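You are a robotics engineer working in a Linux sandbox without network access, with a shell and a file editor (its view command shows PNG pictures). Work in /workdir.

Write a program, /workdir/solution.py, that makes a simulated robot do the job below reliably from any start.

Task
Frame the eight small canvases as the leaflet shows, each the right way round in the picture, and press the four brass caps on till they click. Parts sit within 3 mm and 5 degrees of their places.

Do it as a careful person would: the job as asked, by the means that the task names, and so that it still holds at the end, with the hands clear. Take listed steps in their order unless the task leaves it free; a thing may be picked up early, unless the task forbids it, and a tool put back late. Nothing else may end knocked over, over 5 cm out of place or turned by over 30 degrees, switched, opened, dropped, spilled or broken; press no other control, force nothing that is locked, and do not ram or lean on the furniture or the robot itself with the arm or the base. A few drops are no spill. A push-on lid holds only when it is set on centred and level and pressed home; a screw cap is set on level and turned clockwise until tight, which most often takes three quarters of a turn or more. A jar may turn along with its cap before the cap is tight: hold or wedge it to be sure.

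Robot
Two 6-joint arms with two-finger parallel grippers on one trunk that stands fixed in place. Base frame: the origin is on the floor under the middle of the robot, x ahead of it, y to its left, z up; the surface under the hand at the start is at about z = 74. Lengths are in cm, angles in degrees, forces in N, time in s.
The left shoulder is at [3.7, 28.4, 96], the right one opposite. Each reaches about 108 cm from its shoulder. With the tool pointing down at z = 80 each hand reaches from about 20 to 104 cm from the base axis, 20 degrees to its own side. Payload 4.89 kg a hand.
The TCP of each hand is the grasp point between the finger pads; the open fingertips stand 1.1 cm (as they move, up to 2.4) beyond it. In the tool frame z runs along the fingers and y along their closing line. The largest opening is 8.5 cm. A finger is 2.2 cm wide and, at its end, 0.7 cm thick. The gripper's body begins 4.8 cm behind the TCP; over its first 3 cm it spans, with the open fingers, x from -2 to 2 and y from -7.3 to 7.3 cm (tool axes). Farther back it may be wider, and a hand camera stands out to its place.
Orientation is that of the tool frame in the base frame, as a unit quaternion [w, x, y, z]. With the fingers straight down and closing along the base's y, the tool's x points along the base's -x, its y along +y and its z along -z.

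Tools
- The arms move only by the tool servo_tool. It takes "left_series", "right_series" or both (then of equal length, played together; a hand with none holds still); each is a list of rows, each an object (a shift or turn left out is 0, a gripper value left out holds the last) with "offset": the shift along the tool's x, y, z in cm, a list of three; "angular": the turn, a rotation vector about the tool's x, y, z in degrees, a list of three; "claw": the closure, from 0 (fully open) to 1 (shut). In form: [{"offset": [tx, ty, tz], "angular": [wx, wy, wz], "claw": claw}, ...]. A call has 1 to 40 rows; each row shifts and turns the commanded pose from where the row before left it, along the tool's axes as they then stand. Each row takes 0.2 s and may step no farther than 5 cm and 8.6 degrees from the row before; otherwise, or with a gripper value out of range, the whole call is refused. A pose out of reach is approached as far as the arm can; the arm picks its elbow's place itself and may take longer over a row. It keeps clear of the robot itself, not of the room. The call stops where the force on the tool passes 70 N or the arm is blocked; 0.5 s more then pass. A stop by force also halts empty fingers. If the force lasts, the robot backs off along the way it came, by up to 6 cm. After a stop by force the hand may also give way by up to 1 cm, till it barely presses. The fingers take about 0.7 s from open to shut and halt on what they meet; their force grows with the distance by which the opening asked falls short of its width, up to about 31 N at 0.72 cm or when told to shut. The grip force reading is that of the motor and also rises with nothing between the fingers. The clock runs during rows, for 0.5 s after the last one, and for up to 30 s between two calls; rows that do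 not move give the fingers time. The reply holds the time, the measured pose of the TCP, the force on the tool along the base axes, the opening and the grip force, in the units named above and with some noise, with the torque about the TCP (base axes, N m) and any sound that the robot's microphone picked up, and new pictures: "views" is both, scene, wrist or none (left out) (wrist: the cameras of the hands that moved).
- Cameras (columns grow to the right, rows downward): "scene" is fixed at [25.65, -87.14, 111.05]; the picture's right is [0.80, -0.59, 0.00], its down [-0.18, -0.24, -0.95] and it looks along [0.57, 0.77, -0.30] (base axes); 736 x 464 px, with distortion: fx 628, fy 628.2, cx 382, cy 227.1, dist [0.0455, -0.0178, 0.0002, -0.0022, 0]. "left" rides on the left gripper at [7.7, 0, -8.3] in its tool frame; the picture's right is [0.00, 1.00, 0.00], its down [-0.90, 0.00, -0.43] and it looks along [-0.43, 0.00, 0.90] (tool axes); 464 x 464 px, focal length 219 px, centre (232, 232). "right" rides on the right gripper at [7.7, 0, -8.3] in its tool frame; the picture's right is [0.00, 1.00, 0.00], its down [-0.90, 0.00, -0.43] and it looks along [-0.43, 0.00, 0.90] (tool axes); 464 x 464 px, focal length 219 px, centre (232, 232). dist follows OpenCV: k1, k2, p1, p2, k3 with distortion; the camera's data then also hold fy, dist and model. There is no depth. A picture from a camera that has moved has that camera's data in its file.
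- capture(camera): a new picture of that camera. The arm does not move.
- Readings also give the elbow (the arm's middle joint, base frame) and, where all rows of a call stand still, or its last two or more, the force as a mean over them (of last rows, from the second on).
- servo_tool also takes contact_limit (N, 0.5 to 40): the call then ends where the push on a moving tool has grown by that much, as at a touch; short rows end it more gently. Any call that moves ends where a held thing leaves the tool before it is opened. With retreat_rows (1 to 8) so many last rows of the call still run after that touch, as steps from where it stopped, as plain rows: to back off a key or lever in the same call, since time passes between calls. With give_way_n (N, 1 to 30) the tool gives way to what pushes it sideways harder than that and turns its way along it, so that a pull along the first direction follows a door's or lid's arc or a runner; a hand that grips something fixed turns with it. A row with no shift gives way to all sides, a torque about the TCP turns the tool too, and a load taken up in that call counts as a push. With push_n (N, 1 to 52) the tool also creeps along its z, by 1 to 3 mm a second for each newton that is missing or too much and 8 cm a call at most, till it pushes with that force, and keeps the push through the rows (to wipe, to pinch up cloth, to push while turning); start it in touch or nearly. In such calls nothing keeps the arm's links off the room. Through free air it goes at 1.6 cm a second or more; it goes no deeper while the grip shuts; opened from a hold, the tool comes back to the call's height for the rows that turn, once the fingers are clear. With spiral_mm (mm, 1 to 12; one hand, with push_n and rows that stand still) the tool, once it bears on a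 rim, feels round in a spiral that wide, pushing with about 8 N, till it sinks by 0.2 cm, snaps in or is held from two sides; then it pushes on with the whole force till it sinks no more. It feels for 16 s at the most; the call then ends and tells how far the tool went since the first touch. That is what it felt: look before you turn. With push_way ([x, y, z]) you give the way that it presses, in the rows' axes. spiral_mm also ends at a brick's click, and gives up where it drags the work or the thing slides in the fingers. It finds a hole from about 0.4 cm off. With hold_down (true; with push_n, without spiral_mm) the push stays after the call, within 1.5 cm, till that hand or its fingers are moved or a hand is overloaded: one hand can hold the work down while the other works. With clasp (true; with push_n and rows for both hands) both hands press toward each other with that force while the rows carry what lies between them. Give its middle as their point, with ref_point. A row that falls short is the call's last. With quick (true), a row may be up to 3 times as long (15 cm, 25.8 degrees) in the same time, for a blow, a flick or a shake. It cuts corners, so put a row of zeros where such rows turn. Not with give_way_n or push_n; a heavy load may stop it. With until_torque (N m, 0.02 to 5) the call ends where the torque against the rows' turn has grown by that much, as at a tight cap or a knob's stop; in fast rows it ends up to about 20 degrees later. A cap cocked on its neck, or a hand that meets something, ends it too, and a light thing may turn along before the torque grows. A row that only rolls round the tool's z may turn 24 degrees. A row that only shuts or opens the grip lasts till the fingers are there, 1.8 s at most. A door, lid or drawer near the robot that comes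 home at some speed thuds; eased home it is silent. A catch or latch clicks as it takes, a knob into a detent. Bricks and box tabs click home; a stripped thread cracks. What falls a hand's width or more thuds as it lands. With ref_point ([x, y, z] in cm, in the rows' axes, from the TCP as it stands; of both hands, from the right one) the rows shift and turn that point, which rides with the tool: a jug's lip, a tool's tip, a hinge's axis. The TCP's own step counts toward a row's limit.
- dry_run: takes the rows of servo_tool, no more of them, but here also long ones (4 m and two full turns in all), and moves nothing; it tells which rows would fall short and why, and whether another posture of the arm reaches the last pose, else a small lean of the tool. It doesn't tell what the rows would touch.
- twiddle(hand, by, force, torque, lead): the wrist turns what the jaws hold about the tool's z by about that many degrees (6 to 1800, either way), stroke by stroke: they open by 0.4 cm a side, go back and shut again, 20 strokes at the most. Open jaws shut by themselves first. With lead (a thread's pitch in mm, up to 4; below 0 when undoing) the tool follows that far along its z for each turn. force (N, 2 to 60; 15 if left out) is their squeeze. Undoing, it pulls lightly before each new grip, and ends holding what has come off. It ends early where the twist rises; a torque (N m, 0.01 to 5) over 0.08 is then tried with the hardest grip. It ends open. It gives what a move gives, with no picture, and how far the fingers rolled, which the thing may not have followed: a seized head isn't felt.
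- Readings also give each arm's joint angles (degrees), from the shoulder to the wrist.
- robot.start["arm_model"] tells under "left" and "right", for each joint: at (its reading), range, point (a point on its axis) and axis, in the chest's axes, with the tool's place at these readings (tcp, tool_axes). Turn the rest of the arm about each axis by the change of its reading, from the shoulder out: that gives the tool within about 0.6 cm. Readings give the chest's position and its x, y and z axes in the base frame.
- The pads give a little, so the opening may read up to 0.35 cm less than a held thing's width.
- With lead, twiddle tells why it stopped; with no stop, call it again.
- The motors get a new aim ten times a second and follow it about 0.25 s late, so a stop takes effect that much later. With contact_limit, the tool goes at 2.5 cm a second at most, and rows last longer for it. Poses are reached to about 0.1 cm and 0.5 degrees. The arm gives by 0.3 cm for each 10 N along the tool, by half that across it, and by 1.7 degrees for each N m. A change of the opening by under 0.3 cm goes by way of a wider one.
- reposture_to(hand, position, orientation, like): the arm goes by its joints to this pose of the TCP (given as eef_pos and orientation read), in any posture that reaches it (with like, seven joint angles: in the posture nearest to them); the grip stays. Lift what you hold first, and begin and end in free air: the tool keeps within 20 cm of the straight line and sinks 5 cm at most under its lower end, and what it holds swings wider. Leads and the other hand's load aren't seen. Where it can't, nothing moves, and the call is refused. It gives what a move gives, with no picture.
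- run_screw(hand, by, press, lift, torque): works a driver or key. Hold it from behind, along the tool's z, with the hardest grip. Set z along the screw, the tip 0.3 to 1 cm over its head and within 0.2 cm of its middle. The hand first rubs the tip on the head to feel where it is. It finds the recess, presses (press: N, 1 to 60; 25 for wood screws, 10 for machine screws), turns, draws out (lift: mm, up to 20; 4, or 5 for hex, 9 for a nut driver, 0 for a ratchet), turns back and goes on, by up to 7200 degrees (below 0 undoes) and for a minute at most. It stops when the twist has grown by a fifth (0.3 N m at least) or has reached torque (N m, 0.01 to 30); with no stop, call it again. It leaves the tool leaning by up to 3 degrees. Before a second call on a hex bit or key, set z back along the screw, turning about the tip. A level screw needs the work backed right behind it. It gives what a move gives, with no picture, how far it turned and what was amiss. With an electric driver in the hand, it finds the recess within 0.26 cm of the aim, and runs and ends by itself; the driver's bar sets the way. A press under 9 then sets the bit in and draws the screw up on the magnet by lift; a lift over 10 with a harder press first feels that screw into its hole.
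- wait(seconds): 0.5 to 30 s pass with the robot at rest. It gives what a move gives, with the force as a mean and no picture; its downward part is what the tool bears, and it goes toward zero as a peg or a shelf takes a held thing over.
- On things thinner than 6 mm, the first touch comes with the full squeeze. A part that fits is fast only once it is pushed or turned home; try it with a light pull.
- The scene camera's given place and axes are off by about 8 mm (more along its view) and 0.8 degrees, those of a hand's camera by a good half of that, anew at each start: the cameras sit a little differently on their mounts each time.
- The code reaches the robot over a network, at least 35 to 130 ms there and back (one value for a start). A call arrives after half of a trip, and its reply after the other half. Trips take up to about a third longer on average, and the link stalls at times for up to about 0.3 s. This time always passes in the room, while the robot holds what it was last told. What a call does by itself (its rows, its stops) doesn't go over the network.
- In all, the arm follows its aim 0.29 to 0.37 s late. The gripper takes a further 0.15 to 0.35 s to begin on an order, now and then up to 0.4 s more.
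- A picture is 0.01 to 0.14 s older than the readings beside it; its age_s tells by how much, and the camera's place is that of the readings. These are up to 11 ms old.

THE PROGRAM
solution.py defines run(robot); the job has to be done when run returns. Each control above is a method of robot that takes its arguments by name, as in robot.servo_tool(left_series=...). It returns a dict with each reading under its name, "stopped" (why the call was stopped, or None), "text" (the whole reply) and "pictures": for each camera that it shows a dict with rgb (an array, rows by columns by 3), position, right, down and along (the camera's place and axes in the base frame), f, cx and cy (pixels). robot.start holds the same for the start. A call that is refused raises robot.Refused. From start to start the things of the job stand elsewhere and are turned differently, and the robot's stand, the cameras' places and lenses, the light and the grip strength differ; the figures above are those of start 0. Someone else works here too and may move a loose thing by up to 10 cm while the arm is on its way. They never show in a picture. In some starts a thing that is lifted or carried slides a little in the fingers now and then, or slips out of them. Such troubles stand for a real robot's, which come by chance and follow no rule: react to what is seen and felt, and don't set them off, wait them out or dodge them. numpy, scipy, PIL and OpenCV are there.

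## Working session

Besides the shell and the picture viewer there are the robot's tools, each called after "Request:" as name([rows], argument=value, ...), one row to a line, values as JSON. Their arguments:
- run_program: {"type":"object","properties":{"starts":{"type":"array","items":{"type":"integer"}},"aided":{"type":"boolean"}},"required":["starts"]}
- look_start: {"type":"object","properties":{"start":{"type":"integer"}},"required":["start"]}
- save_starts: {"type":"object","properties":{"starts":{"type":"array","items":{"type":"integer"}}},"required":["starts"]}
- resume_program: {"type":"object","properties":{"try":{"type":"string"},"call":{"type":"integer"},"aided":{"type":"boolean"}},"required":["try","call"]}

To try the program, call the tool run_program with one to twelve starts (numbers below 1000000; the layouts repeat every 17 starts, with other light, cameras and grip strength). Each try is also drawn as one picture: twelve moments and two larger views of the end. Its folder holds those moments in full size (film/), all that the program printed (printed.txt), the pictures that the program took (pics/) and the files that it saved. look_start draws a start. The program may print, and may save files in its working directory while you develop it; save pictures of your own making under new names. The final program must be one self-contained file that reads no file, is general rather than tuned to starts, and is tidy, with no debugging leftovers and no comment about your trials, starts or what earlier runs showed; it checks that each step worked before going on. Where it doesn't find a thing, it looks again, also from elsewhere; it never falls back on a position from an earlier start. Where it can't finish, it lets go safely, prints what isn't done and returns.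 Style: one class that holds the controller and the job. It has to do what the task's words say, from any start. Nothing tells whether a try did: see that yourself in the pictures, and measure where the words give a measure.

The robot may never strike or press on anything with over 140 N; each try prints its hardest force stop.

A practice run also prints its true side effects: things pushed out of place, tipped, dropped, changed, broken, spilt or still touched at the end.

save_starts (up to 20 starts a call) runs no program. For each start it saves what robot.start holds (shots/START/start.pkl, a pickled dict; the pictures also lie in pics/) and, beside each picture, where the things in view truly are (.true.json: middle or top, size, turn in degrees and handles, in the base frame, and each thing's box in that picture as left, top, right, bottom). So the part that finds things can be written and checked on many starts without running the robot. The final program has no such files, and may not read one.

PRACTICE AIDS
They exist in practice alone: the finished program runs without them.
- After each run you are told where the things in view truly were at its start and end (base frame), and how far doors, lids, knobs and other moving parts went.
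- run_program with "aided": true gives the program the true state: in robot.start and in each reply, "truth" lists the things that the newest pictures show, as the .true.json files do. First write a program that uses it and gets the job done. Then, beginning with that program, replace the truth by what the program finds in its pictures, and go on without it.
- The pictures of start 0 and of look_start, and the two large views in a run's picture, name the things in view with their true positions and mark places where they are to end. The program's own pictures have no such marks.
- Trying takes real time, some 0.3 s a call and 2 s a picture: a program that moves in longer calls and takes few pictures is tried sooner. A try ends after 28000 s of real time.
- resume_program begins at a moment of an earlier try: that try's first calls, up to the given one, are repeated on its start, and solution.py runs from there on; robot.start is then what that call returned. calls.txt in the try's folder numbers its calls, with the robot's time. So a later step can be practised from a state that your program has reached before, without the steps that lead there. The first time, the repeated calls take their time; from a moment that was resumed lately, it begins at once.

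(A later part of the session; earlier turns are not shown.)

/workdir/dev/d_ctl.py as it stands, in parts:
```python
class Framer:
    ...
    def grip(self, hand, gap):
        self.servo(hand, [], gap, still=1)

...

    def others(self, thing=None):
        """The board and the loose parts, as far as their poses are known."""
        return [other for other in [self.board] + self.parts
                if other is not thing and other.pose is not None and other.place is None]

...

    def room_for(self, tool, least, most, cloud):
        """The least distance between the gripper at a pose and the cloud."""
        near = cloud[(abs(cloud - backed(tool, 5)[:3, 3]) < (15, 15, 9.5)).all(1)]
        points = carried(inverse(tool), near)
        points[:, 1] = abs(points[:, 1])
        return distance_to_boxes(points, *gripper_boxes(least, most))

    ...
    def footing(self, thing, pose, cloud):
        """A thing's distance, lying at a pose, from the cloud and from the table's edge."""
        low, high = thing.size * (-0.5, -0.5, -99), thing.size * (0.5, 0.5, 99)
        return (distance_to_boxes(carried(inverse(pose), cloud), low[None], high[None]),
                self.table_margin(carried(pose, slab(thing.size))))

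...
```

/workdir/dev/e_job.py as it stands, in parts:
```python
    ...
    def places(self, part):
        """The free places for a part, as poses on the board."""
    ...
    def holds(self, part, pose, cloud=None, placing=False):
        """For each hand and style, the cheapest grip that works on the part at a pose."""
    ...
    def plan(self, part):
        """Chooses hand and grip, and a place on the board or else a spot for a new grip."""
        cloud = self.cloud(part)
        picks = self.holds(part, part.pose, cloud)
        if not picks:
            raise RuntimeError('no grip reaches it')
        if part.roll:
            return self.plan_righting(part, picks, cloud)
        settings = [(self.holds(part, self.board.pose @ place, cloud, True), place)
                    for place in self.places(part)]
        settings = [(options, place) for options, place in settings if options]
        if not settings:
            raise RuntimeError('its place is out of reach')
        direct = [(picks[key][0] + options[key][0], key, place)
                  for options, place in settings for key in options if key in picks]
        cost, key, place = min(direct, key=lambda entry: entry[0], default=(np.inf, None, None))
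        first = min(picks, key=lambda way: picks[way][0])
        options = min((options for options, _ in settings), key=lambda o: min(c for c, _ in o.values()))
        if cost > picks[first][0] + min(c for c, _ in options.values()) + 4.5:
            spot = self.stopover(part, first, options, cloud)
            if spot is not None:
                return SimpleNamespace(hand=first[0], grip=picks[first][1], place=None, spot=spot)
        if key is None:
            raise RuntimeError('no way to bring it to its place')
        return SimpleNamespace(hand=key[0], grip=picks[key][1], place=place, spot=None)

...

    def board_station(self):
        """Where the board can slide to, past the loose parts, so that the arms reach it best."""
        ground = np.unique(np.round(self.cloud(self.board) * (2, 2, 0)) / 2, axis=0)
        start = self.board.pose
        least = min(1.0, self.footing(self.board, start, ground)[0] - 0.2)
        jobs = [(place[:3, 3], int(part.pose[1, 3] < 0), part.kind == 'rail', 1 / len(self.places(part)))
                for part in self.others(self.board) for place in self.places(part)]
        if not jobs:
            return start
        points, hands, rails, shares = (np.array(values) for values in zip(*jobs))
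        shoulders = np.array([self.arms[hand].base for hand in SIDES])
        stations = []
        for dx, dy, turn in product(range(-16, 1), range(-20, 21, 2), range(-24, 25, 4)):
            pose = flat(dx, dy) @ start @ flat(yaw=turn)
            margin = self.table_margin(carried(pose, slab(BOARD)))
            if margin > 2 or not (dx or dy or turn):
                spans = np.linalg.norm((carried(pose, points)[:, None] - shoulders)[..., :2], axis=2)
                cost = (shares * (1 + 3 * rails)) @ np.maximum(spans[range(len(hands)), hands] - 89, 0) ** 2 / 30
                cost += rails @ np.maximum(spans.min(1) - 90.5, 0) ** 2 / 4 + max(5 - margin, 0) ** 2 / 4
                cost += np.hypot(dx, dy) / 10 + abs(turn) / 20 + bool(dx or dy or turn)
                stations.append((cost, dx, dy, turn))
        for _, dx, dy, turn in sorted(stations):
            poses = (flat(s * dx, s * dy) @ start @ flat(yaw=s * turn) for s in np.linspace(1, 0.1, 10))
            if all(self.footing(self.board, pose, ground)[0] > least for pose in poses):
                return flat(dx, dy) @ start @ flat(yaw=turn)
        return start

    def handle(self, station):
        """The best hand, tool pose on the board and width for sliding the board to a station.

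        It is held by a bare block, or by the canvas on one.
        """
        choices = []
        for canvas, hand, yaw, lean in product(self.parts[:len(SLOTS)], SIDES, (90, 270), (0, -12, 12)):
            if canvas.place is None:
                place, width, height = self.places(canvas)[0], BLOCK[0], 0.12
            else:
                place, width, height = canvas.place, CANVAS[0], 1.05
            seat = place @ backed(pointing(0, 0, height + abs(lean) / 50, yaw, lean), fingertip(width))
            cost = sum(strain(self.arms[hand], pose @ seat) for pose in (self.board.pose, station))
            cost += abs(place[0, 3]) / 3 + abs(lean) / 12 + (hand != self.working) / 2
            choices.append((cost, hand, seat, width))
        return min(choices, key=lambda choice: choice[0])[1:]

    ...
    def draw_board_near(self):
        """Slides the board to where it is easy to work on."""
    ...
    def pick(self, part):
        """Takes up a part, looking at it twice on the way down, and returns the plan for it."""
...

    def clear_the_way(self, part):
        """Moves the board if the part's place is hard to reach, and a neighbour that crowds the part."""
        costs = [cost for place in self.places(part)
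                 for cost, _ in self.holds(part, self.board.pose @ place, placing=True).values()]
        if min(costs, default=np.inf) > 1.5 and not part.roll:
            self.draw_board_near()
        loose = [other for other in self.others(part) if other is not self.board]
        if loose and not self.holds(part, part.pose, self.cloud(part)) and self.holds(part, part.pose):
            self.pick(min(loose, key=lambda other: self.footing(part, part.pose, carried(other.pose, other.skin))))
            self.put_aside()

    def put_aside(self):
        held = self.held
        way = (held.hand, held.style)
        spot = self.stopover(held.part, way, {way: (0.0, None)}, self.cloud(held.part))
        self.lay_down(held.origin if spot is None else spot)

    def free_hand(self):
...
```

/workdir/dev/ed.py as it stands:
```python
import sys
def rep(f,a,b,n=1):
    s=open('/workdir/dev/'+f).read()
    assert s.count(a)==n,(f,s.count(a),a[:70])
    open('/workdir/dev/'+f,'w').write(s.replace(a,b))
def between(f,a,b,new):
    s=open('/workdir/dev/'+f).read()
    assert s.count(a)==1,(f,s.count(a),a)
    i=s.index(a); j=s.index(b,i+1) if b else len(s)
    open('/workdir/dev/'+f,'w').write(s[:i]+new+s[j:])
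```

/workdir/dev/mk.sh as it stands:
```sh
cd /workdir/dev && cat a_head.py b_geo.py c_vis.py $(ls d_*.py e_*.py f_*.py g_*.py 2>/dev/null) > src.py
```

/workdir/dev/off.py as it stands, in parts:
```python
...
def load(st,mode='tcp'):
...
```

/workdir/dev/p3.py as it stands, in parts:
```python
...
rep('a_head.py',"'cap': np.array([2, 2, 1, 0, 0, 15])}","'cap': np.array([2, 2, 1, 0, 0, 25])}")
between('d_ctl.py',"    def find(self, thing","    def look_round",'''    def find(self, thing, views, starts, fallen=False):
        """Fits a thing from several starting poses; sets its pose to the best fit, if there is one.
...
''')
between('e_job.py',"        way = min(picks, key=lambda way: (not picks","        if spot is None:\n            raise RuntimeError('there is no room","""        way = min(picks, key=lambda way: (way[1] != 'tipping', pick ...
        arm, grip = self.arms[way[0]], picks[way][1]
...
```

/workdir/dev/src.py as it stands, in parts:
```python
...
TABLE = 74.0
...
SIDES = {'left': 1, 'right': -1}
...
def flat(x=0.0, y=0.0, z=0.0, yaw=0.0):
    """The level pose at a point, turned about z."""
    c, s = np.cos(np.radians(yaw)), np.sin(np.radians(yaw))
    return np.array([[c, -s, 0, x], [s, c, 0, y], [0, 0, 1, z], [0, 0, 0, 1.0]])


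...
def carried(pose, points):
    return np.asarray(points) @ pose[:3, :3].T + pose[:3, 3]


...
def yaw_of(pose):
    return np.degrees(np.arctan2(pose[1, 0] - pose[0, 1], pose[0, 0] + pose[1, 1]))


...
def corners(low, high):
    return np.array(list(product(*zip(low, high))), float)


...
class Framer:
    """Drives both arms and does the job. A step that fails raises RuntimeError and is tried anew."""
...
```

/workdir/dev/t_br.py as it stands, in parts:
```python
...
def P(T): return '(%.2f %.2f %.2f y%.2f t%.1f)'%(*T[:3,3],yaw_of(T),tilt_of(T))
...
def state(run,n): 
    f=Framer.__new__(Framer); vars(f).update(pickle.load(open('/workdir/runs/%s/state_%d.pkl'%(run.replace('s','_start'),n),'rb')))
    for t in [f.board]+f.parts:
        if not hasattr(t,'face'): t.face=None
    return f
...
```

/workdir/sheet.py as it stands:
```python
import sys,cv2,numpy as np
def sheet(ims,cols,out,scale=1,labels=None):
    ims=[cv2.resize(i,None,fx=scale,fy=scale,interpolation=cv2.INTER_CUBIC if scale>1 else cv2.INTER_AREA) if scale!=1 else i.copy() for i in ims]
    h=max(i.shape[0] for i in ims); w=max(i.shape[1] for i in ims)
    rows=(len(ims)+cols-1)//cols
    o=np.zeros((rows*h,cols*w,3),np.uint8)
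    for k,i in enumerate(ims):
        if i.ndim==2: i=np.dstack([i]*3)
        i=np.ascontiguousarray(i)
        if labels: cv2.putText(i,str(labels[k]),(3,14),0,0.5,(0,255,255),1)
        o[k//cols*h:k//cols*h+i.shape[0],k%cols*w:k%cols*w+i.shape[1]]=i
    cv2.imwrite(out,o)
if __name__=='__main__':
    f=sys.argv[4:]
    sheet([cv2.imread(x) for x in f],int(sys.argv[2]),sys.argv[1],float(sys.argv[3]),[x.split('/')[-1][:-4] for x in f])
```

```bash
cd /workdir/dev; cat t_st.py; cat > p4.py <<'EOF'
from ed import *
between('e_job.py',"    def board_station(self):","    def handle(self",'''    def board_station(self):
        """Where the board can slide to, so that the arms reach it best and it crowds no loose part."""
        cloud = self.cloud(self.board, *(part for part in self.parts if part.aloft()))
        ground = np.unique(np.round(cloud * (2, 2, 0)) / 2, axis=0)
        start = self.board.pose
        least = min(1.0, self.footing(self.board, start, ground)[0] - 0.2)
        jobs = [(place[:3, 3], int(part.pose[1, 3] < 0), part.kind == 'rail', 1 / len(self.places(part)))
                for part in self.others(self.board) for place in self.places(part)]
        if not jobs:
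            return start
        points, hands, rails, shares = (np.array(values) for values in zip(*jobs))
        shoulders = np.array([self.arms[hand].base for hand in SIDES])
        stations = []
        for dx, dy, turn in product(range(-16, 4), range(-20, 21, 2), range(-24, 25, 4)):
            pose = flat(dx, dy) @ start @ flat(yaw=turn)
            room, margin = self.footing(self.board, pose, ground)
            if (margin > 2 and room > least) or not (dx or dy or turn):
                spans = np.linalg.norm((carried(pose, points)[:, None] - shoulders)[..., :2], axis=2)
                cost = (shares * (1 + 3 * rails)) @ np.maximum(spans[range(len(hands)), hands] - 89, 0) ** 2 / 30
                cost += rails @ np.maximum(spans.min(1) - 90.5, 0) ** 2 / 4
                cost += max(5 - margin, 0) ** 2 / 4 + 3 * max(3 - room, 0) ** 2
                cost += np.hypot(dx, dy) / 10 + abs(turn) / 20 + bool(dx or dy or turn)
                stations.append((cost, dx, dy, turn))
        for _, dx, dy, turn in sorted(stations):
            poses = (flat(s * dx, s * dy) @ start @ flat(yaw=s * turn) for s in np.linspace(1, 0.1, 10))
            if all(self.footing(self.board, pose, ground)[0] > least for pose in poses):
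                return flat(dx, dy) @ start @ flat(yaw=turn)
        return start

''')
rep('e_job.py',"""        cloud = self.cloud(self.board, *(part for part in self.parts if part.aloft()))
        ground = np.unique(np.round(cloud * (2, 2, 0)) / 2, axis=0)
""","""        riding = [part for part in self.others(self.board) if part.pose[2, 3] > TABLE + 0.3]
        ground = np.unique(np.round(self.cloud(self.board, *riding) * (2, 2, 0)) / 2, axis=0)
""")
between('d_ctl.py',"    def others(self, thing=None):","    def room_for",'''    def others(self, *things):
        """The board and the loose parts besides these things, as far as their poses are known."""
        return [other for other in [self.board] + self.parts
                if other.pose is not None and other.place is None and not any(other is thing for thing in things)]

    def cloud(self, *without):
        """Points on all that stands on the table. The leaflets get a wide berth."""
        berth = corners((-2, -2.5, -2), (2, 2.5, 2))
        return np.concatenate([carried(other.pose, other.skin) for other in self.others(*without)]
                              + [(self.standing[:, None] + berth).reshape(-1, 3)])

''')
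between('e_job.py',"    def clear_the_way(self","    def put_aside",'''    def clear_the_way(self, part):
        """Moves the board if it is hard to reach or crowds the part, and then a neighbour that does."""
        def open_grips(*without):
            return [grip for _, grip in self.holds(part, part.pose, self.cloud(part, *without)).values()]

        costs = [cost for place in self.places(part) if not part.roll
                 for cost, _ in self.holds(part, self.board.pose @ place, placing=True).values()]
        if (min(costs, default=np.inf) > 1.5 and not part.roll) or all(grip.banked for grip in open_grips()):
            self.draw_board_near()
        if not open_grips():
            neighbours = sorted(self.others(part, self.board),
                                key=lambda other: self.footing(part, part.pose, carried(other.pose, other.skin)))
            if neighbours and open_grips(*neighbours[:2]):
                self.pick(next((other for other in neighbours[:2] if open_grips(other)), neighbours[0]))
                self.put_aside()

''')
rep('e_job.py',"for place in self.places(part) if not part.roll\n","for place in self.places(part)\n")
EOF
python p4.py; sh mk.sh
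```

```text
from off import *
import glob
for d in sys.argv[1:]:
  for p in glob.glob('/workdir/runs/%s/stock.pkl'%d):
    f=Framer.__new__(Framer); vars(f).update(pickle.load(open(p,'rb')))
    if f.board.pose[0,1]<0: f.board.pose=f.board.pose@flat(yaw=180)
    t=time.time(); st=f.board_station(); out=[]
    o=f.board.pose; f.board.pose=st
    for part in f.parts[:10:1]+f.parts[10:11]+f.parts[12:13]:
        for place in f.places(part):
            out.append(min([c for c,_ in f.holds(part,st@place,placing=True).values()],default=9))
    print(p[14:26],o[:2,3].round(1),round(yaw_of(o)),'->',st[:2,3].round(1),round(yaw_of(st)),'%.1fs'%(time.time()-t),np.round(out,1))
```

```bash
cd /workdir/dev; cat > t_st.py <<'EOF'
from off import *
import glob
seen=set()
for d in sys.argv[1:]:
  for p in sorted(glob.glob('/workdir/runs/%s/stock.pkl'%d)):
    k=int(p.split('start')[1].split('/')[0])%17
    if k in seen: continue
    seen.add(k)
    f=Framer.__new__(Framer); vars(f).update(pickle.load(open(p,'rb')))
    for t in f.parts+[f.board]: t.roll=getattr(t,'roll',0)
    if any(t.pose is None for t in f.parts): continue
    if f.board.pose[0,1]<0: f.board.pose=f.board.pose@flat(yaw=180)
    t=time.time(); st=f.board_station(); t=time.time()-t; out=[]
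    o=f.board.pose; f.board.pose=st
    for part in [f.parts[i] for i in (0,3,8,10,12)]:
        out.append(max(min([c for c,_ in f.holds(part,st@place,placing=True).values()],default=9) for place in f.places(part)))
    print(k,o[:2,3].round(0),round(yaw_of(o)),'->',st[:2,3].round(0),round(yaw_of(st)),'%.1fs'%t,'room %.1f %.1f'%f.footing(f.board,st,f.cloud(f.board)),np.round(out,1))
EOF
python t_st.py '02*' '019*' '018*' '016*' '015*'; cat > t_x.py <<'EOF'
from t_br import *
ns=sorted(int(p.split('_')[-1][:-4]) for p in glob.glob('/workdir/runs/022_start16/state_*.pkl')); print(ns)
f=state('022s16',[n for n in ns if n>=203][0]); print(P(f.board.pose),P(f.board_station()))
EOF
python t_x.py
```

```text
13 [86.  7.] -93 -> [75.  5.] -89 3.1s room 2.2 2.1 [0.  0.  0.1 0.  0. ]
14 [83. -6.] -105 -> [77. -6.] -89 3.5s room 4.3 3.2 [0.  0.  0.2 0.  0.1]
15 [81. -5.] -90 -> [77. -5.] -90 3.8s room 2.8 4.0 [0.  0.  0.2 0.  0.1]
3 [83. 15.] -92 -> [76. 13.] -88 3.4s room 3.5 2.3 [0.  0.  0.1 0.  0.1]
16 [81.  2.] -168 -> [80. -2.] -180 3.0s room 3.4 2.5 [0.1 0.4 0.  2.6 0.4]
2 [79.  3.] -13 -> [79.  3.] -13 3.6s room 5.3 -0.5 [0.7 0.1 0.  1.  0.4]
6 [78.  1.] -87 -> [76. -1.] -91 3.6s room 2.8 3.2 [0.  0.  0.2 0.  0. ]
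9 [80. 14.] -88 -> [76. 12.] -88 3.4s room 1.9 2.4 [0.  0.  0.1 0.  0.1]
8 [83. -2.] -94 -> [76. -2.] -90 3.8s room 2.7 3.2 [0.  0.  0.2 0.  0. ]
11 [84.  7.] -87 -> [76.  3.] -87 3.6s room 2.3 2.1 [0.  0.  0.2 0.  0. ]
12 [86.  3.] -85 -> [75.  3.] -89 3.7s room 2.8 2.1 [0.  0.  0.1 0.  0. ]
4 [81.  5.] -22 -> [80.  3.] 2 3.8s room 5.7 3.0 [0.4 0.1 0.  2.4 0.5]
7 [82. 12.] -6 -> [79.  4.] 2 3.9s room 3.3 2.4 [0.3 0.1 0.  1.6 0.5]
1 [84. -4.] -154 -> [79. -8.] -178 3.8s room 3.6 2.4 [0.1 0.2 0.  1.6 0.5]
5 [85. -5.] -17 -> [ 80. -11.] -5 4.3s room 3.2 2.2 [0.4 0.1 0.  0.8 0.8]
0 [81. -2.] -88 -> [76. -2.] -92 3.8s room 2.5 2.7 [0.  0.  0.2 0.  0. ]
10 [85.  9.] -80 -> [76.  7.] -88 3.7s room 3.0 2.7 [0.  0.  0.1 0.  0.1]
[0, 27, 34, 54, 69, 85, 99, 115, 131, 146, 161, 176, 197, 205, 221, 237, 253, 269]
(78.98 -4.14 74.00 y-179.26 t0.0) (78.98 -4.14 74.00 y-179.26 t0.0)
```

```bash
cd /workdir/dev; python - <<'EOF'
from ed import *
rep('e_job.py',"3 * max(3 - room, 0) ** 2","12 * max(2.7 - room, 0) ** 2")
EOF
sh mk.sh; python t_st.py '02*' '019*' '018*' | cut -c1-100;  cat > t_x.py <<'EOF'
from t_br import *
for n in (176,197,205,221):
    f=state('022s16',n); st=f.board_station(); print(n,P(f.board.pose),P(st),f.footing(f.board,st,f.cloud(f.board)))
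EOF
python t_x.py
```

```text
13 [86.  7.] -93 -> [75.  5.] -89 3.3s room 2.2 2.1 [0.  0.  0.1 0.  0. ]
14 [83. -6.] -105 -> [77. -6.] -89 3.9s room 4.3 3.2 [0.  0.  0.2 0.  0.1]
15 [81. -5.] -90 -> [77. -5.] -90 3.8s room 2.8 4.0 [0.  0.  0.2 0.  0.1]
3 [83. 15.] -92 -> [76. 13.] -88 3.5s room 3.5 2.3 [0.  0.  0.1 0.  0.1]
16 [81.  2.] -168 -> [80. -2.] -180 3.7s room 3.4 2.5 [0.1 0.4 0.  2.6 0.4]
2 [79.  3.] -13 -> [79.  3.] -13 3.7s room 5.3 -0.5 [0.7 0.1 0.  1.  0.4]
6 [78.  1.] -87 -> [76. -1.] -91 3.7s room 2.8 3.2 [0.  0.  0.2 0.  0. ]
9 [80. 14.] -88 -> [76. 14.] -88 3.4s room 3.3 2.4 [0.  0.  0.1 0.  0.1]
8 [83. -2.] -94 -> [76. -2.] -90 3.9s room 2.7 3.2 [0.  0.  0.2 0.  0. ]
11 [84.  7.] -87 -> [76.  5.] -87 3.7s room 4.2 2.1 [0.  0.  0.1 0.  0.1]
12 [86.  3.] -85 -> [75.  3.] -89 3.8s room 2.8 2.1 [0.  0.  0.1 0.  0. ]
4 [81.  5.] -22 -> [80.  3.] 2 3.6s room 5.7 3.0 [0.4 0.1 0.  2.4 0.5]
7 [82. 12.] -6 -> [79.  4.] 2 3.9s room 3.3 2.4 [0.3 0.1 0.  1.6 0.5]
176 (79.00 -4.18 74.00 y-179.32 t0.0) (80.00 -2.18 74.00 y176.68 t0.0) (np.float64(2.547410716096246), np.float64(2.4620741188294843))
197 (78.98 -4.14 74.00 y-179.26 t0.0) (79.98 -2.14 74.00 y176.74 t0.0) (np.float64(2.602322506765624), np.float64(2.448660625995508))
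205 (78.98 -4.14 74.00 y-179.26 t0.0) (79.98 -2.14 74.00 y176.74 t0.0) (np.float64(2.371418260462992), np.float64(2.448660625995508))
221 (79.03 -4.09 74.00 y-179.29 t0.0) (80.03 -2.09 74.00 y-179.29 t0.0) (np.float64(2.510315375976287), np.float64(2.993158262056056))
```

Request:
run_program(starts=[16,3,8,14,18,21,22,24], aided=true)

```text
start 16: the program ran to its end; ended at 852 s after 390 calls; force stops 0; side effects: none; picture: runs/023_start16/film.png
truly, at the start (base frame, cm): backing board middle [80.5, 1.7, 76.2], turned -168.0 degrees; blue mini canvas middle [96.3, 50.3, 74.8], turned 57.0 degrees; yellow mini canvas middle [66.3, 23.0, 74.8], turned -4.0 degrees; orange mini canvas middle [96.2, 37.1, 74.8], turned 101.0 degrees; purple mini canvas middle [76.7, 25.9, 74.8], turned 64.0 degrees; teal mini canvas middle [92.8, 26.4, 74.8], turned -155.0 degrees; green mini canvas middle [81.0, 45.2, 74.8], turned 70.0 degrees; brown mini canvas middle [70.2, 41.7, 74.8], turned -61.0 degrees; red mini canvas middle [82.0, 34.9, 74.8], turned -85.0 degrees; long frame rail middle [83.9, -18.2, 75.2], turned -179.0 degrees; long frame rail middle [82.0, -22.5, 75.2], turned -1.0 degrees; short frame rail middle [76.6, -27.0, 75.2], turned 2.0 degrees; short frame rail middle [81.6, -45.5, 75.2], turned -54.0 degrees; corner cap middle [96.2, -30.5, 74.8], turned -97.0 degrees; corner cap middle [94.3, -46.2, 74.8], turned -66.0 degrees; corner cap middle [101.3, -26.1, 74.8], turned -119.0 degrees
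truly, at the end (base frame, cm): backing board middle [79.8, -13.6, 76.2], turned 179.0 degrees; blue mini canvas middle [89.4, -18.2, 75.9], turned 179.0 degrees; yellow mini canvas middle [82.9, -18.1, 75.9], turned 179.0 degrees; orange mini canvas middle [76.6, -18.0, 75.9], turned 179.0 degrees; purple mini canvas middle [70.1, -17.8, 75.9], turned 179.0 degrees; teal mini canvas middle [89.5, -9.3, 75.9], turned 179.0 degrees; green mini canvas middle [83.0, -9.2, 75.9], turned 179.0 degrees; brown mini canvas middle [76.7, -9.2, 75.9], turned 178.0 degrees; red mini canvas middle [70.3, -8.9, 75.9], turned 179.0 degrees; long frame rail middle [79.6, -24.1, 76.3], turned 179.0 degrees; long frame rail middle [80.1, -3.0, 76.3], turned -1.0 degrees; short frame rail middle [65.4, -13.3, 76.3], turned 88.0 degrees; short frame rail middle [94.3, -13.9, 76.3], turned 89.0 degrees; corner cap middle [65.1, -23.9, 78.4], turned -84.0 degrees; corner cap middle [94.0, -24.5, 78.4], turned -53.0 degrees; corner cap middle [94.5, -3.4, 78.4], turned -105.0 degrees
purple: it slipped out of the fingers
short rail: it slipped out of the fingers
The picture is framed and all four caps clicked.

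start 3: the program ran to its end; ended at 761 s after 340 calls; force stops 0; side effects: none; picture: runs/023_start3/film.png
truly, at the start (base frame, cm): backing board middle [83.0, 14.6, 76.2], turned -92.0 degrees; blue mini canvas middle [91.6, 60.9, 74.8], turned -75.0 degrees; yellow mini canvas middle [65.0, 41.3, 74.8], turned -155.0 degrees; orange mini canvas middle [91.6, 49.3, 74.8], turned -60.0 degrees; purple mini canvas middle [77.1, 37.4, 74.8], turned 88.0 degrees; teal mini canvas middle [95.3, 38.9, 74.8], turned 116.0 degrees; green mini canvas middle [71.5, 66.1, 74.8], turned -36.0 degrees; brown mini canvas middle [68.9, 54.1, 74.8], turned 85.0 degrees; red mini canvas middle [79.9, 44.5, 74.8], turned -85.0 degrees; long frame rail middle [86.6, -6.8, 75.2], turned 3.0 degrees; long frame rail middle [79.6, -14.3, 75.2], turned -1.0 degrees; short frame rail middle [76.5, -18.5, 75.2], turned 1.0 degrees; short frame rail middle [73.4, -25.9, 75.2], turned 3.0 degrees; corner cap middle [92.7, -19.2, 74.8], turned -88.0 degrees; corner cap middle [90.8, -24.0, 74.8], turned -109.0 degrees; corner cap middle [105.9, -19.3, 74.8], turned -104.0 degrees
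truly, at the end (base frame, cm): backing board middle [75.1, 12.4, 76.2], turned -91.0 degrees; blue mini canvas middle [79.7, 22.0, 75.9], turned -91.0 degrees; yellow mini canvas middle [79.5, 15.4, 75.9], turned -91.0 degrees; orange mini canvas middle [79.5, 9.0, 75.9], turned -91.0 degrees; purple mini canvas middle [79.4, 2.6, 75.9], turned -91.0 degrees; teal mini canvas middle [70.8, 22.1, 75.9], turned -91.0 degrees; green mini canvas middle [70.7, 15.7, 75.9], turned -92.0 degrees; brown mini canvas middle [70.5, 9.2, 75.9], turned -91.0 degrees; red mini canvas middle [70.5, 2.9, 75.9], turned -91.0 degrees; long frame rail middle [85.7, 12.2, 76.3], turned -91.0 degrees; long frame rail middle [64.5, 12.5, 76.3], turned 89.0 degrees; short frame rail middle [74.8, -2.1, 76.3], turned -1.0 degrees; short frame rail middle [75.3, 26.9, 76.3], turned -1.0 degrees; corner cap middle [64.3, -1.9, 78.4], turned -70.0 degrees; corner cap middle [85.4, -2.3, 78.4], turned -94.0 degrees; corner cap middle [85.9, 26.6, 78.4], turned -86.0 degrees
The picture is framed and all four caps clicked.

start 8: the program ran to its end; ended at 759 s after 362 calls; force stops 0; side effects: none; picture: runs/023_start8/film.png
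truly, at the start (base frame, cm): backing board middle [83.3, -2.2, 76.2], turned -94.0 degrees; blue mini canvas middle [81.6, 41.7, 74.8], turned 75.0 degrees; yellow mini canvas middle [69.8, 22.5, 74.8], turned 86.0 degrees; orange mini canvas middle [94.2, 31.5, 74.8], turned -55.0 degrees; purple mini canvas middle [80.7, 18.5, 74.8], turned 90.0 degrees; teal mini canvas middle [97.3, 18.8, 74.8], turned -93.0 degrees; green mini canvas middle [71.3, 39.6, 74.8], turned -9.0 degrees; brown mini canvas middle [67.1, 29.6, 74.8], turned 91.0 degrees; red mini canvas middle [80.4, 30.5, 74.8], turned 150.0 degrees; long frame rail middle [82.0, -21.5, 75.2], turned 1.0 degrees; long frame rail middle [81.1, -27.0, 75.2], turned 0.0 degrees; short frame rail middle [78.1, -34.0, 75.2], turned 7.0 degrees; short frame rail middle [86.1, -50.2, 75.2], turned 8.0 degrees; corner cap middle [99.7, -25.7, 74.8], turned -89.0 degrees; corner cap middle [96.3, -36.7, 74.8], turned 0.0 degrees; corner cap middle [107.2, -36.1, 74.8], turned -180.0 degrees
truly, at the end (base frame, cm): backing board middle [76.3, -2.6, 76.2], turned -90.0 degrees; blue mini canvas middle [80.9, 7.0, 75.9], turned -91.0 degrees; yellow mini canvas middle [80.7, 0.5, 75.9], turned -90.0 degrees; orange mini canvas middle [80.6, -5.9, 75.9], turned -90.0 degrees; purple mini canvas middle [80.6, -12.2, 75.9], turned -90.0 degrees; teal mini canvas middle [71.9, 7.1, 75.9], turned -90.0 degrees; green mini canvas middle [71.8, 0.6, 75.9], turned -91.0 degrees; brown mini canvas middle [71.7, -5.8, 75.9], turned -91.0 degrees; red mini canvas middle [71.7, -12.2, 75.9], turned -91.0 degrees; long frame rail middle [86.9, -2.6, 76.3], turned 90.0 degrees; long frame rail middle [65.7, -2.4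, 76.3], turned 90.0 degrees; short frame rail middle [76.1, -17.0, 76.3], turned 0.0 degrees; short frame rail middle [76.4, 11.9, 76.3], turned -1.0 degrees; corner cap middle [86.7, -17.1, 78.4], turned -140.0 degrees; corner cap middle [65.8, 11.9, 78.4], turned 40.0 degrees; corner cap middle [86.9, 11.8, 78.4], turned -151.0 degrees
The picture is framed and all four caps clicked.

start 14: the program ran to its end; ended at 775 s after 364 calls; force stops 0; side effects: none; picture: runs/023_start14/film.png
truly, at the start (base frame, cm): backing board middle [82.5, -5.9, 76.2], turned -104.0 degrees; blue mini canvas middle [77.3, 41.8, 74.8], turned -14.0 degrees; yellow mini canvas middle [70.0, 16.5, 74.8], turned 86.0 degrees; orange mini canvas middle [97.2, 35.1, 74.8], turned 159.0 degrees; purple mini canvas middle [80.1, 18.1, 74.8], turned 95.0 degrees; teal mini canvas middle [92.4, 20.5, 74.8], turned -110.0 degrees; green mini canvas middle [67.3, 42.6, 74.8], turned 67.0 degrees; brown mini canvas middle [69.0, 28.6, 74.8], turned -155.0 degrees; red mini canvas middle [82.2, 30.2, 74.8], turned -62.0 degrees; long frame rail middle [87.0, -27.7, 75.2], turned 0.0 degrees; long frame rail middle [79.7, -31.7, 75.2], turned -1.0 degrees; short frame rail middle [75.4, -39.5, 75.2], turned 5.0 degrees; short frame rail middle [81.9, -51.3, 75.2], turned -168.0 degrees; corner cap middle [90.4, -37.7, 74.8], turned -86.0 degrees; corner cap middle [95.0, -41.1, 74.8], turned -88.0 degrees; corner cap middle [108.7, -35.1, 74.8], turned 122.0 degrees
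truly, at the end (base frame, cm): backing board middle [76.7, -6.4, 76.2], turned -89.0 degrees; blue mini canvas middle [81.0, 3.3, 75.9], turned -89.0 degrees; yellow mini canvas middle [81.1, -3.1, 75.9], turned -89.0 degrees; orange mini canvas middle [81.2, -9.5, 75.9], turned -89.0 degrees; purple mini canvas middle [81.2, -15.9, 75.9], turned -89.0 degrees; teal mini canvas middle [72.0, 3.1, 75.9], turned -89.0 degrees; green mini canvas middle [72.1, -3.3, 75.9], turned -89.0 degrees; brown mini canvas middle [72.3, -9.7, 75.9], turned -89.0 degrees; red mini canvas middle [72.3, -16.1, 75.9], turned -89.0 degrees; long frame rail middle [87.3, -6.2, 76.3], turned 91.0 degrees; long frame rail middle [66.1, -6.6, 76.3], turned 91.0 degrees; short frame rail middle [76.9, -20.9, 76.3], turned 1.0 degrees; short frame rail middle [76.3, 8.1, 76.3], turned -179.0 degrees; corner cap middle [65.8, 7.9, 78.4], turned -42.0 degrees; corner cap middle [66.4, -21.0, 78.4], turned -72.0 degrees; corner cap middle [86.9, 8.3, 78.4], turned -172.0 degrees
purple: it slipped out of the fingers
The picture is framed and all four caps clicked.

start 18: the program ran to its end; ended at 867 s after 415 calls; force stops 0; side effects: none; picture: runs/023_start18/film.png
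truly, at the start (base frame, cm): backing board middle [84.2, -4.0, 76.2], turned -154.0 degrees; blue mini canvas middle [80.8, 34.4, 74.8], turned -95.0 degrees; yellow mini canvas middle [69.5, 17.5, 74.8], turned 87.0 degrees; orange mini canvas middle [92.7, 35.4, 74.8], turned -88.0 degrees; purple mini canvas middle [79.5, 18.5, 74.8], turned 78.0 degrees; teal mini canvas middle [94.3, 20.7, 74.8], turned -89.0 degrees; green mini canvas middle [78.6, 47.6, 74.8], turned -159.0 degrees; brown mini canvas middle [66.8, 27.1, 74.8], turned 49.0 degrees; red mini canvas middle [84.1, 26.9, 74.8], turned -97.0 degrees; long frame rail middle [86.4, -24.6, 75.2], turned -1.0 degrees; long frame rail middle [87.5, -29.7, 75.2], turned -3.0 degrees; short frame rail middle [76.7, -37.7, 75.2], turned 2.0 degrees; short frame rail middle [77.2, -51.5, 75.2], turned -47.0 degrees; corner cap middle [95.2, -35.1, 74.8], turned -80.0 degrees; corner cap middle [90.2, -44.4, 74.8], turned 52.0 degrees; corner cap middle [94.6, -39.5, 74.8], turned -7.0 degrees
truly, at the end (base frame, cm): backing board middle [79.4, -8.6, 76.2], turned 175.0 degrees; blue mini canvas middle [88.5, -13.7, 75.9], turned 175.0 degrees; yellow mini canvas middle [82.3, -13.2, 75.9], turned 176.0 degrees; orange mini canvas middle [75.8, -12.7, 75.9], turned 175.0 degrees; purple mini canvas middle [69.4, -12.2, 75.9], turned 175.0 degrees; teal mini canvas middle [89.3, -4.9, 75.9], turned 175.0 degrees; green mini canvas middle [82.9, -4.4, 75.9], turned 175.0 degrees; brown mini canvas middle [76.6, -3.9, 75.9], turned 176.0 degrees; red mini canvas middle [70.2, -3.4, 75.9], turned 175.0 degrees; long frame rail middle [78.5, -19.1, 76.3], turned -4.0 degrees; long frame rail middle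 [80.2, 2.0, 76.3], turned -5.0 degrees; short frame rail middle [93.8, -9.7, 76.3], turned 85.0 degrees; short frame rail middle [64.9, -7.4, 76.3], turned 85.0 degrees; corner cap middle [92.9, -20.3, 78.4], turned -56.0 degrees; corner cap middle [65.8, 3.1, 78.4], turned 90.0 degrees; corner cap middle [64.1, -17.9, 78.4], turned 11.0 degrees
long rail: it would not go home
The picture is framed and all four caps clicked.

start 21: the program ran to its end; ended at 1245 s after 516 calls; force stops 0; side effects: none; picture: runs/023_start21/film.png
truly, at the start (base frame, cm): backing board middle [80.9, 4.6, 76.2], turned -22.0 degrees; blue mini canvas middle [81.8, 50.5, 74.8], turned 166.0 degrees; yellow mini canvas middle [70.4, 29.1, 74.8], turned 99.0 degrees; orange mini canvas middle [93.9, 38.5, 74.8], turned -38.0 degrees; purple mini canvas middle [81.3, 27.5, 74.8], turned 75.0 degrees; teal mini canvas middle [91.7, 26.2, 74.8], turned -80.0 degrees; green mini canvas middle [68.8, 52.4, 74.8], turned 101.0 degrees; brown mini canvas middle [69.0, 42.9, 74.8], turned -27.0 degrees; red mini canvas middle [81.4, 38.4, 74.8], turned -68.0 degrees; long frame rail middle [79.5, -16.6, 75.2], turned 6.0 degrees; long frame rail middle [82.9, -22.7, 75.2], turned 1.0 degrees; short frame rail middle [77.6, -28.4, 75.2], turned -3.0 degrees; short frame rail middle [88.4, -43.7, 75.2], turned -173.0 degrees; corner cap middle [97.9, -17.7, 74.8], turned -50.0 degrees; corner cap middle [81.8, -37.2, 74.8], turned 62.0 degrees; corner cap middle [102.0, -28.6, 74.8], turned 111.0 degrees
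truly, at the end (base frame, cm): backing board middle [79.0, -12.9, 76.2], turned 0.0 degrees; blue mini canvas middle [69.4, -8.4, 75.9], turned 0.0 degrees; yellow mini canvas middle [75.8, -8.5, 75.9], turned 0.0 degrees; orange mini canvas middle [82.2, -8.4, 75.9], turned 0.0 degrees; purple mini canvas middle [88.6, -8.4, 75.9], turned 0.0 degrees; teal mini canvas middle [69.4, -17.3, 75.9], turned 0.0 degrees; green mini canvas middle [75.8, -17.3, 75.9], turned 0.0 degrees; brown mini canvas middle [82.2, -17.3, 75.9], turned 0.0 degrees; red mini canvas middle [88.6, -17.3, 75.9], turned 0.0 degrees; long frame rail middle [79.0, -23.4, 76.3], turned 0.0 degrees; long frame rail middle [79.0, -2.3, 76.3], turned 0.0 degrees; short frame rail middle [93.4, -12.9, 76.3], turned 90.0 degrees; short frame rail middle [64.6, -12.8, 76.3], turned -90.0 degrees; corner cap middle [64.5, -2.3, 78.4], turned -27.0 degrees; corner cap middle [64.5, -23.4, 78.4], turned 73.0 degrees; corner cap middle [93.4, -23.5, 78.4], turned 107.0 degrees
cap: it is not in its place
cap: it did not click
cap: no grip reaches it
cap: it did not click
cap: it keeps moving
The picture is framed and all four caps clicked.

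start 22: the program ran to its end; ended at 762 s after 365 calls; force stops 0; side effects: none; picture: runs/023_start22/film.png
truly, at the start (base frame, cm): backing board middle [84.5, -4.5, 76.2], turned -17.0 degrees; blue mini canvas middle [80.1, 51.5, 74.8], turned 46.0 degrees; yellow mini canvas middle [65.3, 21.8, 74.8], turned -99.0 degrees; orange mini canvas middle [90.8, 44.1, 74.8], turned 65.0 degrees; purple mini canvas middle [75.4, 18.0, 74.8], turned -92.0 degrees; teal mini canvas middle [99.0, 17.0, 74.8], turned -116.0 degrees; green mini canvas middle [68.4, 49.7, 74.8], turned 87.0 degrees; brown mini canvas middle [68.3, 31.8, 74.8], turned 73.0 degrees; red mini canvas middle [88.1, 25.5, 74.8], turned 17.0 degrees; long frame rail middle [84.6, -52.6, 75.2], turned -174.0 degrees; long frame rail middle [83.9, -26.7, 75.2], turned -5.0 degrees; short frame rail middle [81.7, -33.7, 75.2], turned -6.0 degrees; short frame rail middle [76.1, -43.6, 75.2], turned -1.0 degrees; corner cap middle [96.1, -38.9, 74.8], turned -122.0 degrees; corner cap middle [97.4, -34.6, 74.8], turned -68.0 degrees; corner cap middle [104.8, -32.7, 74.8], turned 104.0 degrees
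truly, at the end (base frame, cm): backing board middle [79.8, -10.5, 76.2], turned -4.0 degrees; blue mini canvas middle [70.6, -5.4, 75.9], turned -4.0 degrees; yellow mini canvas middle [77.0, -5.9, 75.9], turned -4.0 degrees; orange mini canvas middle [83.4, -6.3, 75.9], turned -4.0 degrees; purple mini canvas middle [89.7, -6.7, 75.9], turned -3.0 degrees; teal mini canvas middle [69.9, -14.3, 75.9], turned -4.0 degrees; green mini canvas middle [76.4, -14.7, 75.9], turned -4.0 degrees; brown mini canvas middle [82.8, -15.1, 75.9], turned -4.0 degrees; red mini canvas middle [89.1, -15.6, 75.9], turned -4.0 degrees; long frame rail middle [79.0, -21.0, 76.3], turned 176.0 degrees; long frame rail middle [80.5, 0.1, 76.3], turned -4.0 degrees; short frame rail middle [94.2, -11.4, 76.3], turned 86.0 degrees; short frame rail middle [65.4, -9.5, 76.3], turned 86.0 degrees; corner cap middle [64.7, -20.1, 78.4], turned -71.0 degrees; corner cap middle [66.1, 1.0, 78.4], turned -42.0 degrees; corner cap middle [93.5, -22.0, 78.4], turned 119.0 degrees
purple: it slipped out of the fingers
The picture is framed and all four caps clicked.

start 24: the program ran to its end; ended at 814 s after 307 calls; force stops 0; side effects: none; picture: runs/023_start24/film.png
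truly, at the start (base frame, cm): backing board middle [82.5, 12.1, 76.2], turned 174.0 degrees; blue mini canvas middle [83.7, 56.3, 74.8], turned 78.0 degrees; yellow mini canvas middle [66.7, 30.3, 74.8], turned 86.0 degrees; orange mini canvas middle [102.1, 41.9, 74.8], turned -116.0 degrees; purple mini canvas middle [81.2, 30.3, 74.8], turned 91.0 degrees; teal mini canvas middle [90.7, 31.5, 74.8], turned -89.0 degrees; green mini canvas middle [69.8, 49.9, 74.8], turned -96.0 degrees; brown mini canvas middle [69.7, 40.0, 74.8], turned 107.0 degrees; red mini canvas middle [81.2, 44.8, 74.8], turned 122.0 degrees; long frame rail middle [83.2, -12.1, 75.2], turned 1.0 degrees; long frame rail middle [80.0, -17.3, 75.2], turned 4.0 degrees; short frame rail middle [80.3, -23.6, 75.2], turned 2.0 degrees; short frame rail middle [79.1, -39.0, 75.2], turned -98.0 degrees; corner cap middle [99.3, -23.9, 74.8], turned -106.0 degrees; corner cap middle [93.1, -38.0, 74.8], turned 131.0 degrees; corner cap middle [94.6, -30.2, 74.8], turned -153.0 degrees
truly, at the end (base frame, cm): backing board middle [76.1, 13.1, 76.2], turned 174.0 degrees; blue mini canvas middle [83.7, 56.3, 74.8], turned 78.0 degrees; yellow mini canvas middle [66.7, 30.3, 74.8], turned 86.0 degrees; orange mini canvas middle [79.7, 17.2, 75.9], turned -6.0 degrees; purple mini canvas middle [86.2, 16.6, 75.9], turned -6.0 degrees; teal mini canvas middle [90.7, 31.5, 74.8], turned -89.0 degrees; green mini canvas middle [69.8, 49.9, 74.8], turned -96.0 degrees; brown mini canvas middle [69.7, 40.0, 74.8], turned 107.0 degrees; red mini canvas middle [81.2, 44.8, 74.8], turned 122.0 degrees; long frame rail middle [83.2, -12.1, 75.2], turned 1.0 degrees; long frame rail middle [80.0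, -17.3, 75.2], turned 4.0 degrees; short frame rail middle [80.3, -23.6, 75.2], turned 2.0 degrees; short frame rail middle [79.1, -39.0, 75.2], turned -98.0 degrees; corner cap middle [99.3, -23.9, 74.8], turned -106.0 degrees; corner cap middle [93.1, -38.0, 74.8], turned 131.0 degrees; corner cap middle [94.6, -30.2, 74.8], turned -153.0 degrees
yellow: it is nowhere to be seen
yellow: it is nowhere to be seen
yellow: it is nowhere to be seen
yellow: it is nowhere to be seen
yellow: it is nowhere to be seen
Not fitted: yellow, blue, red, brown, green, teal, long rail, long rail, short rail, short rail, cap, cap, cap, cap
```

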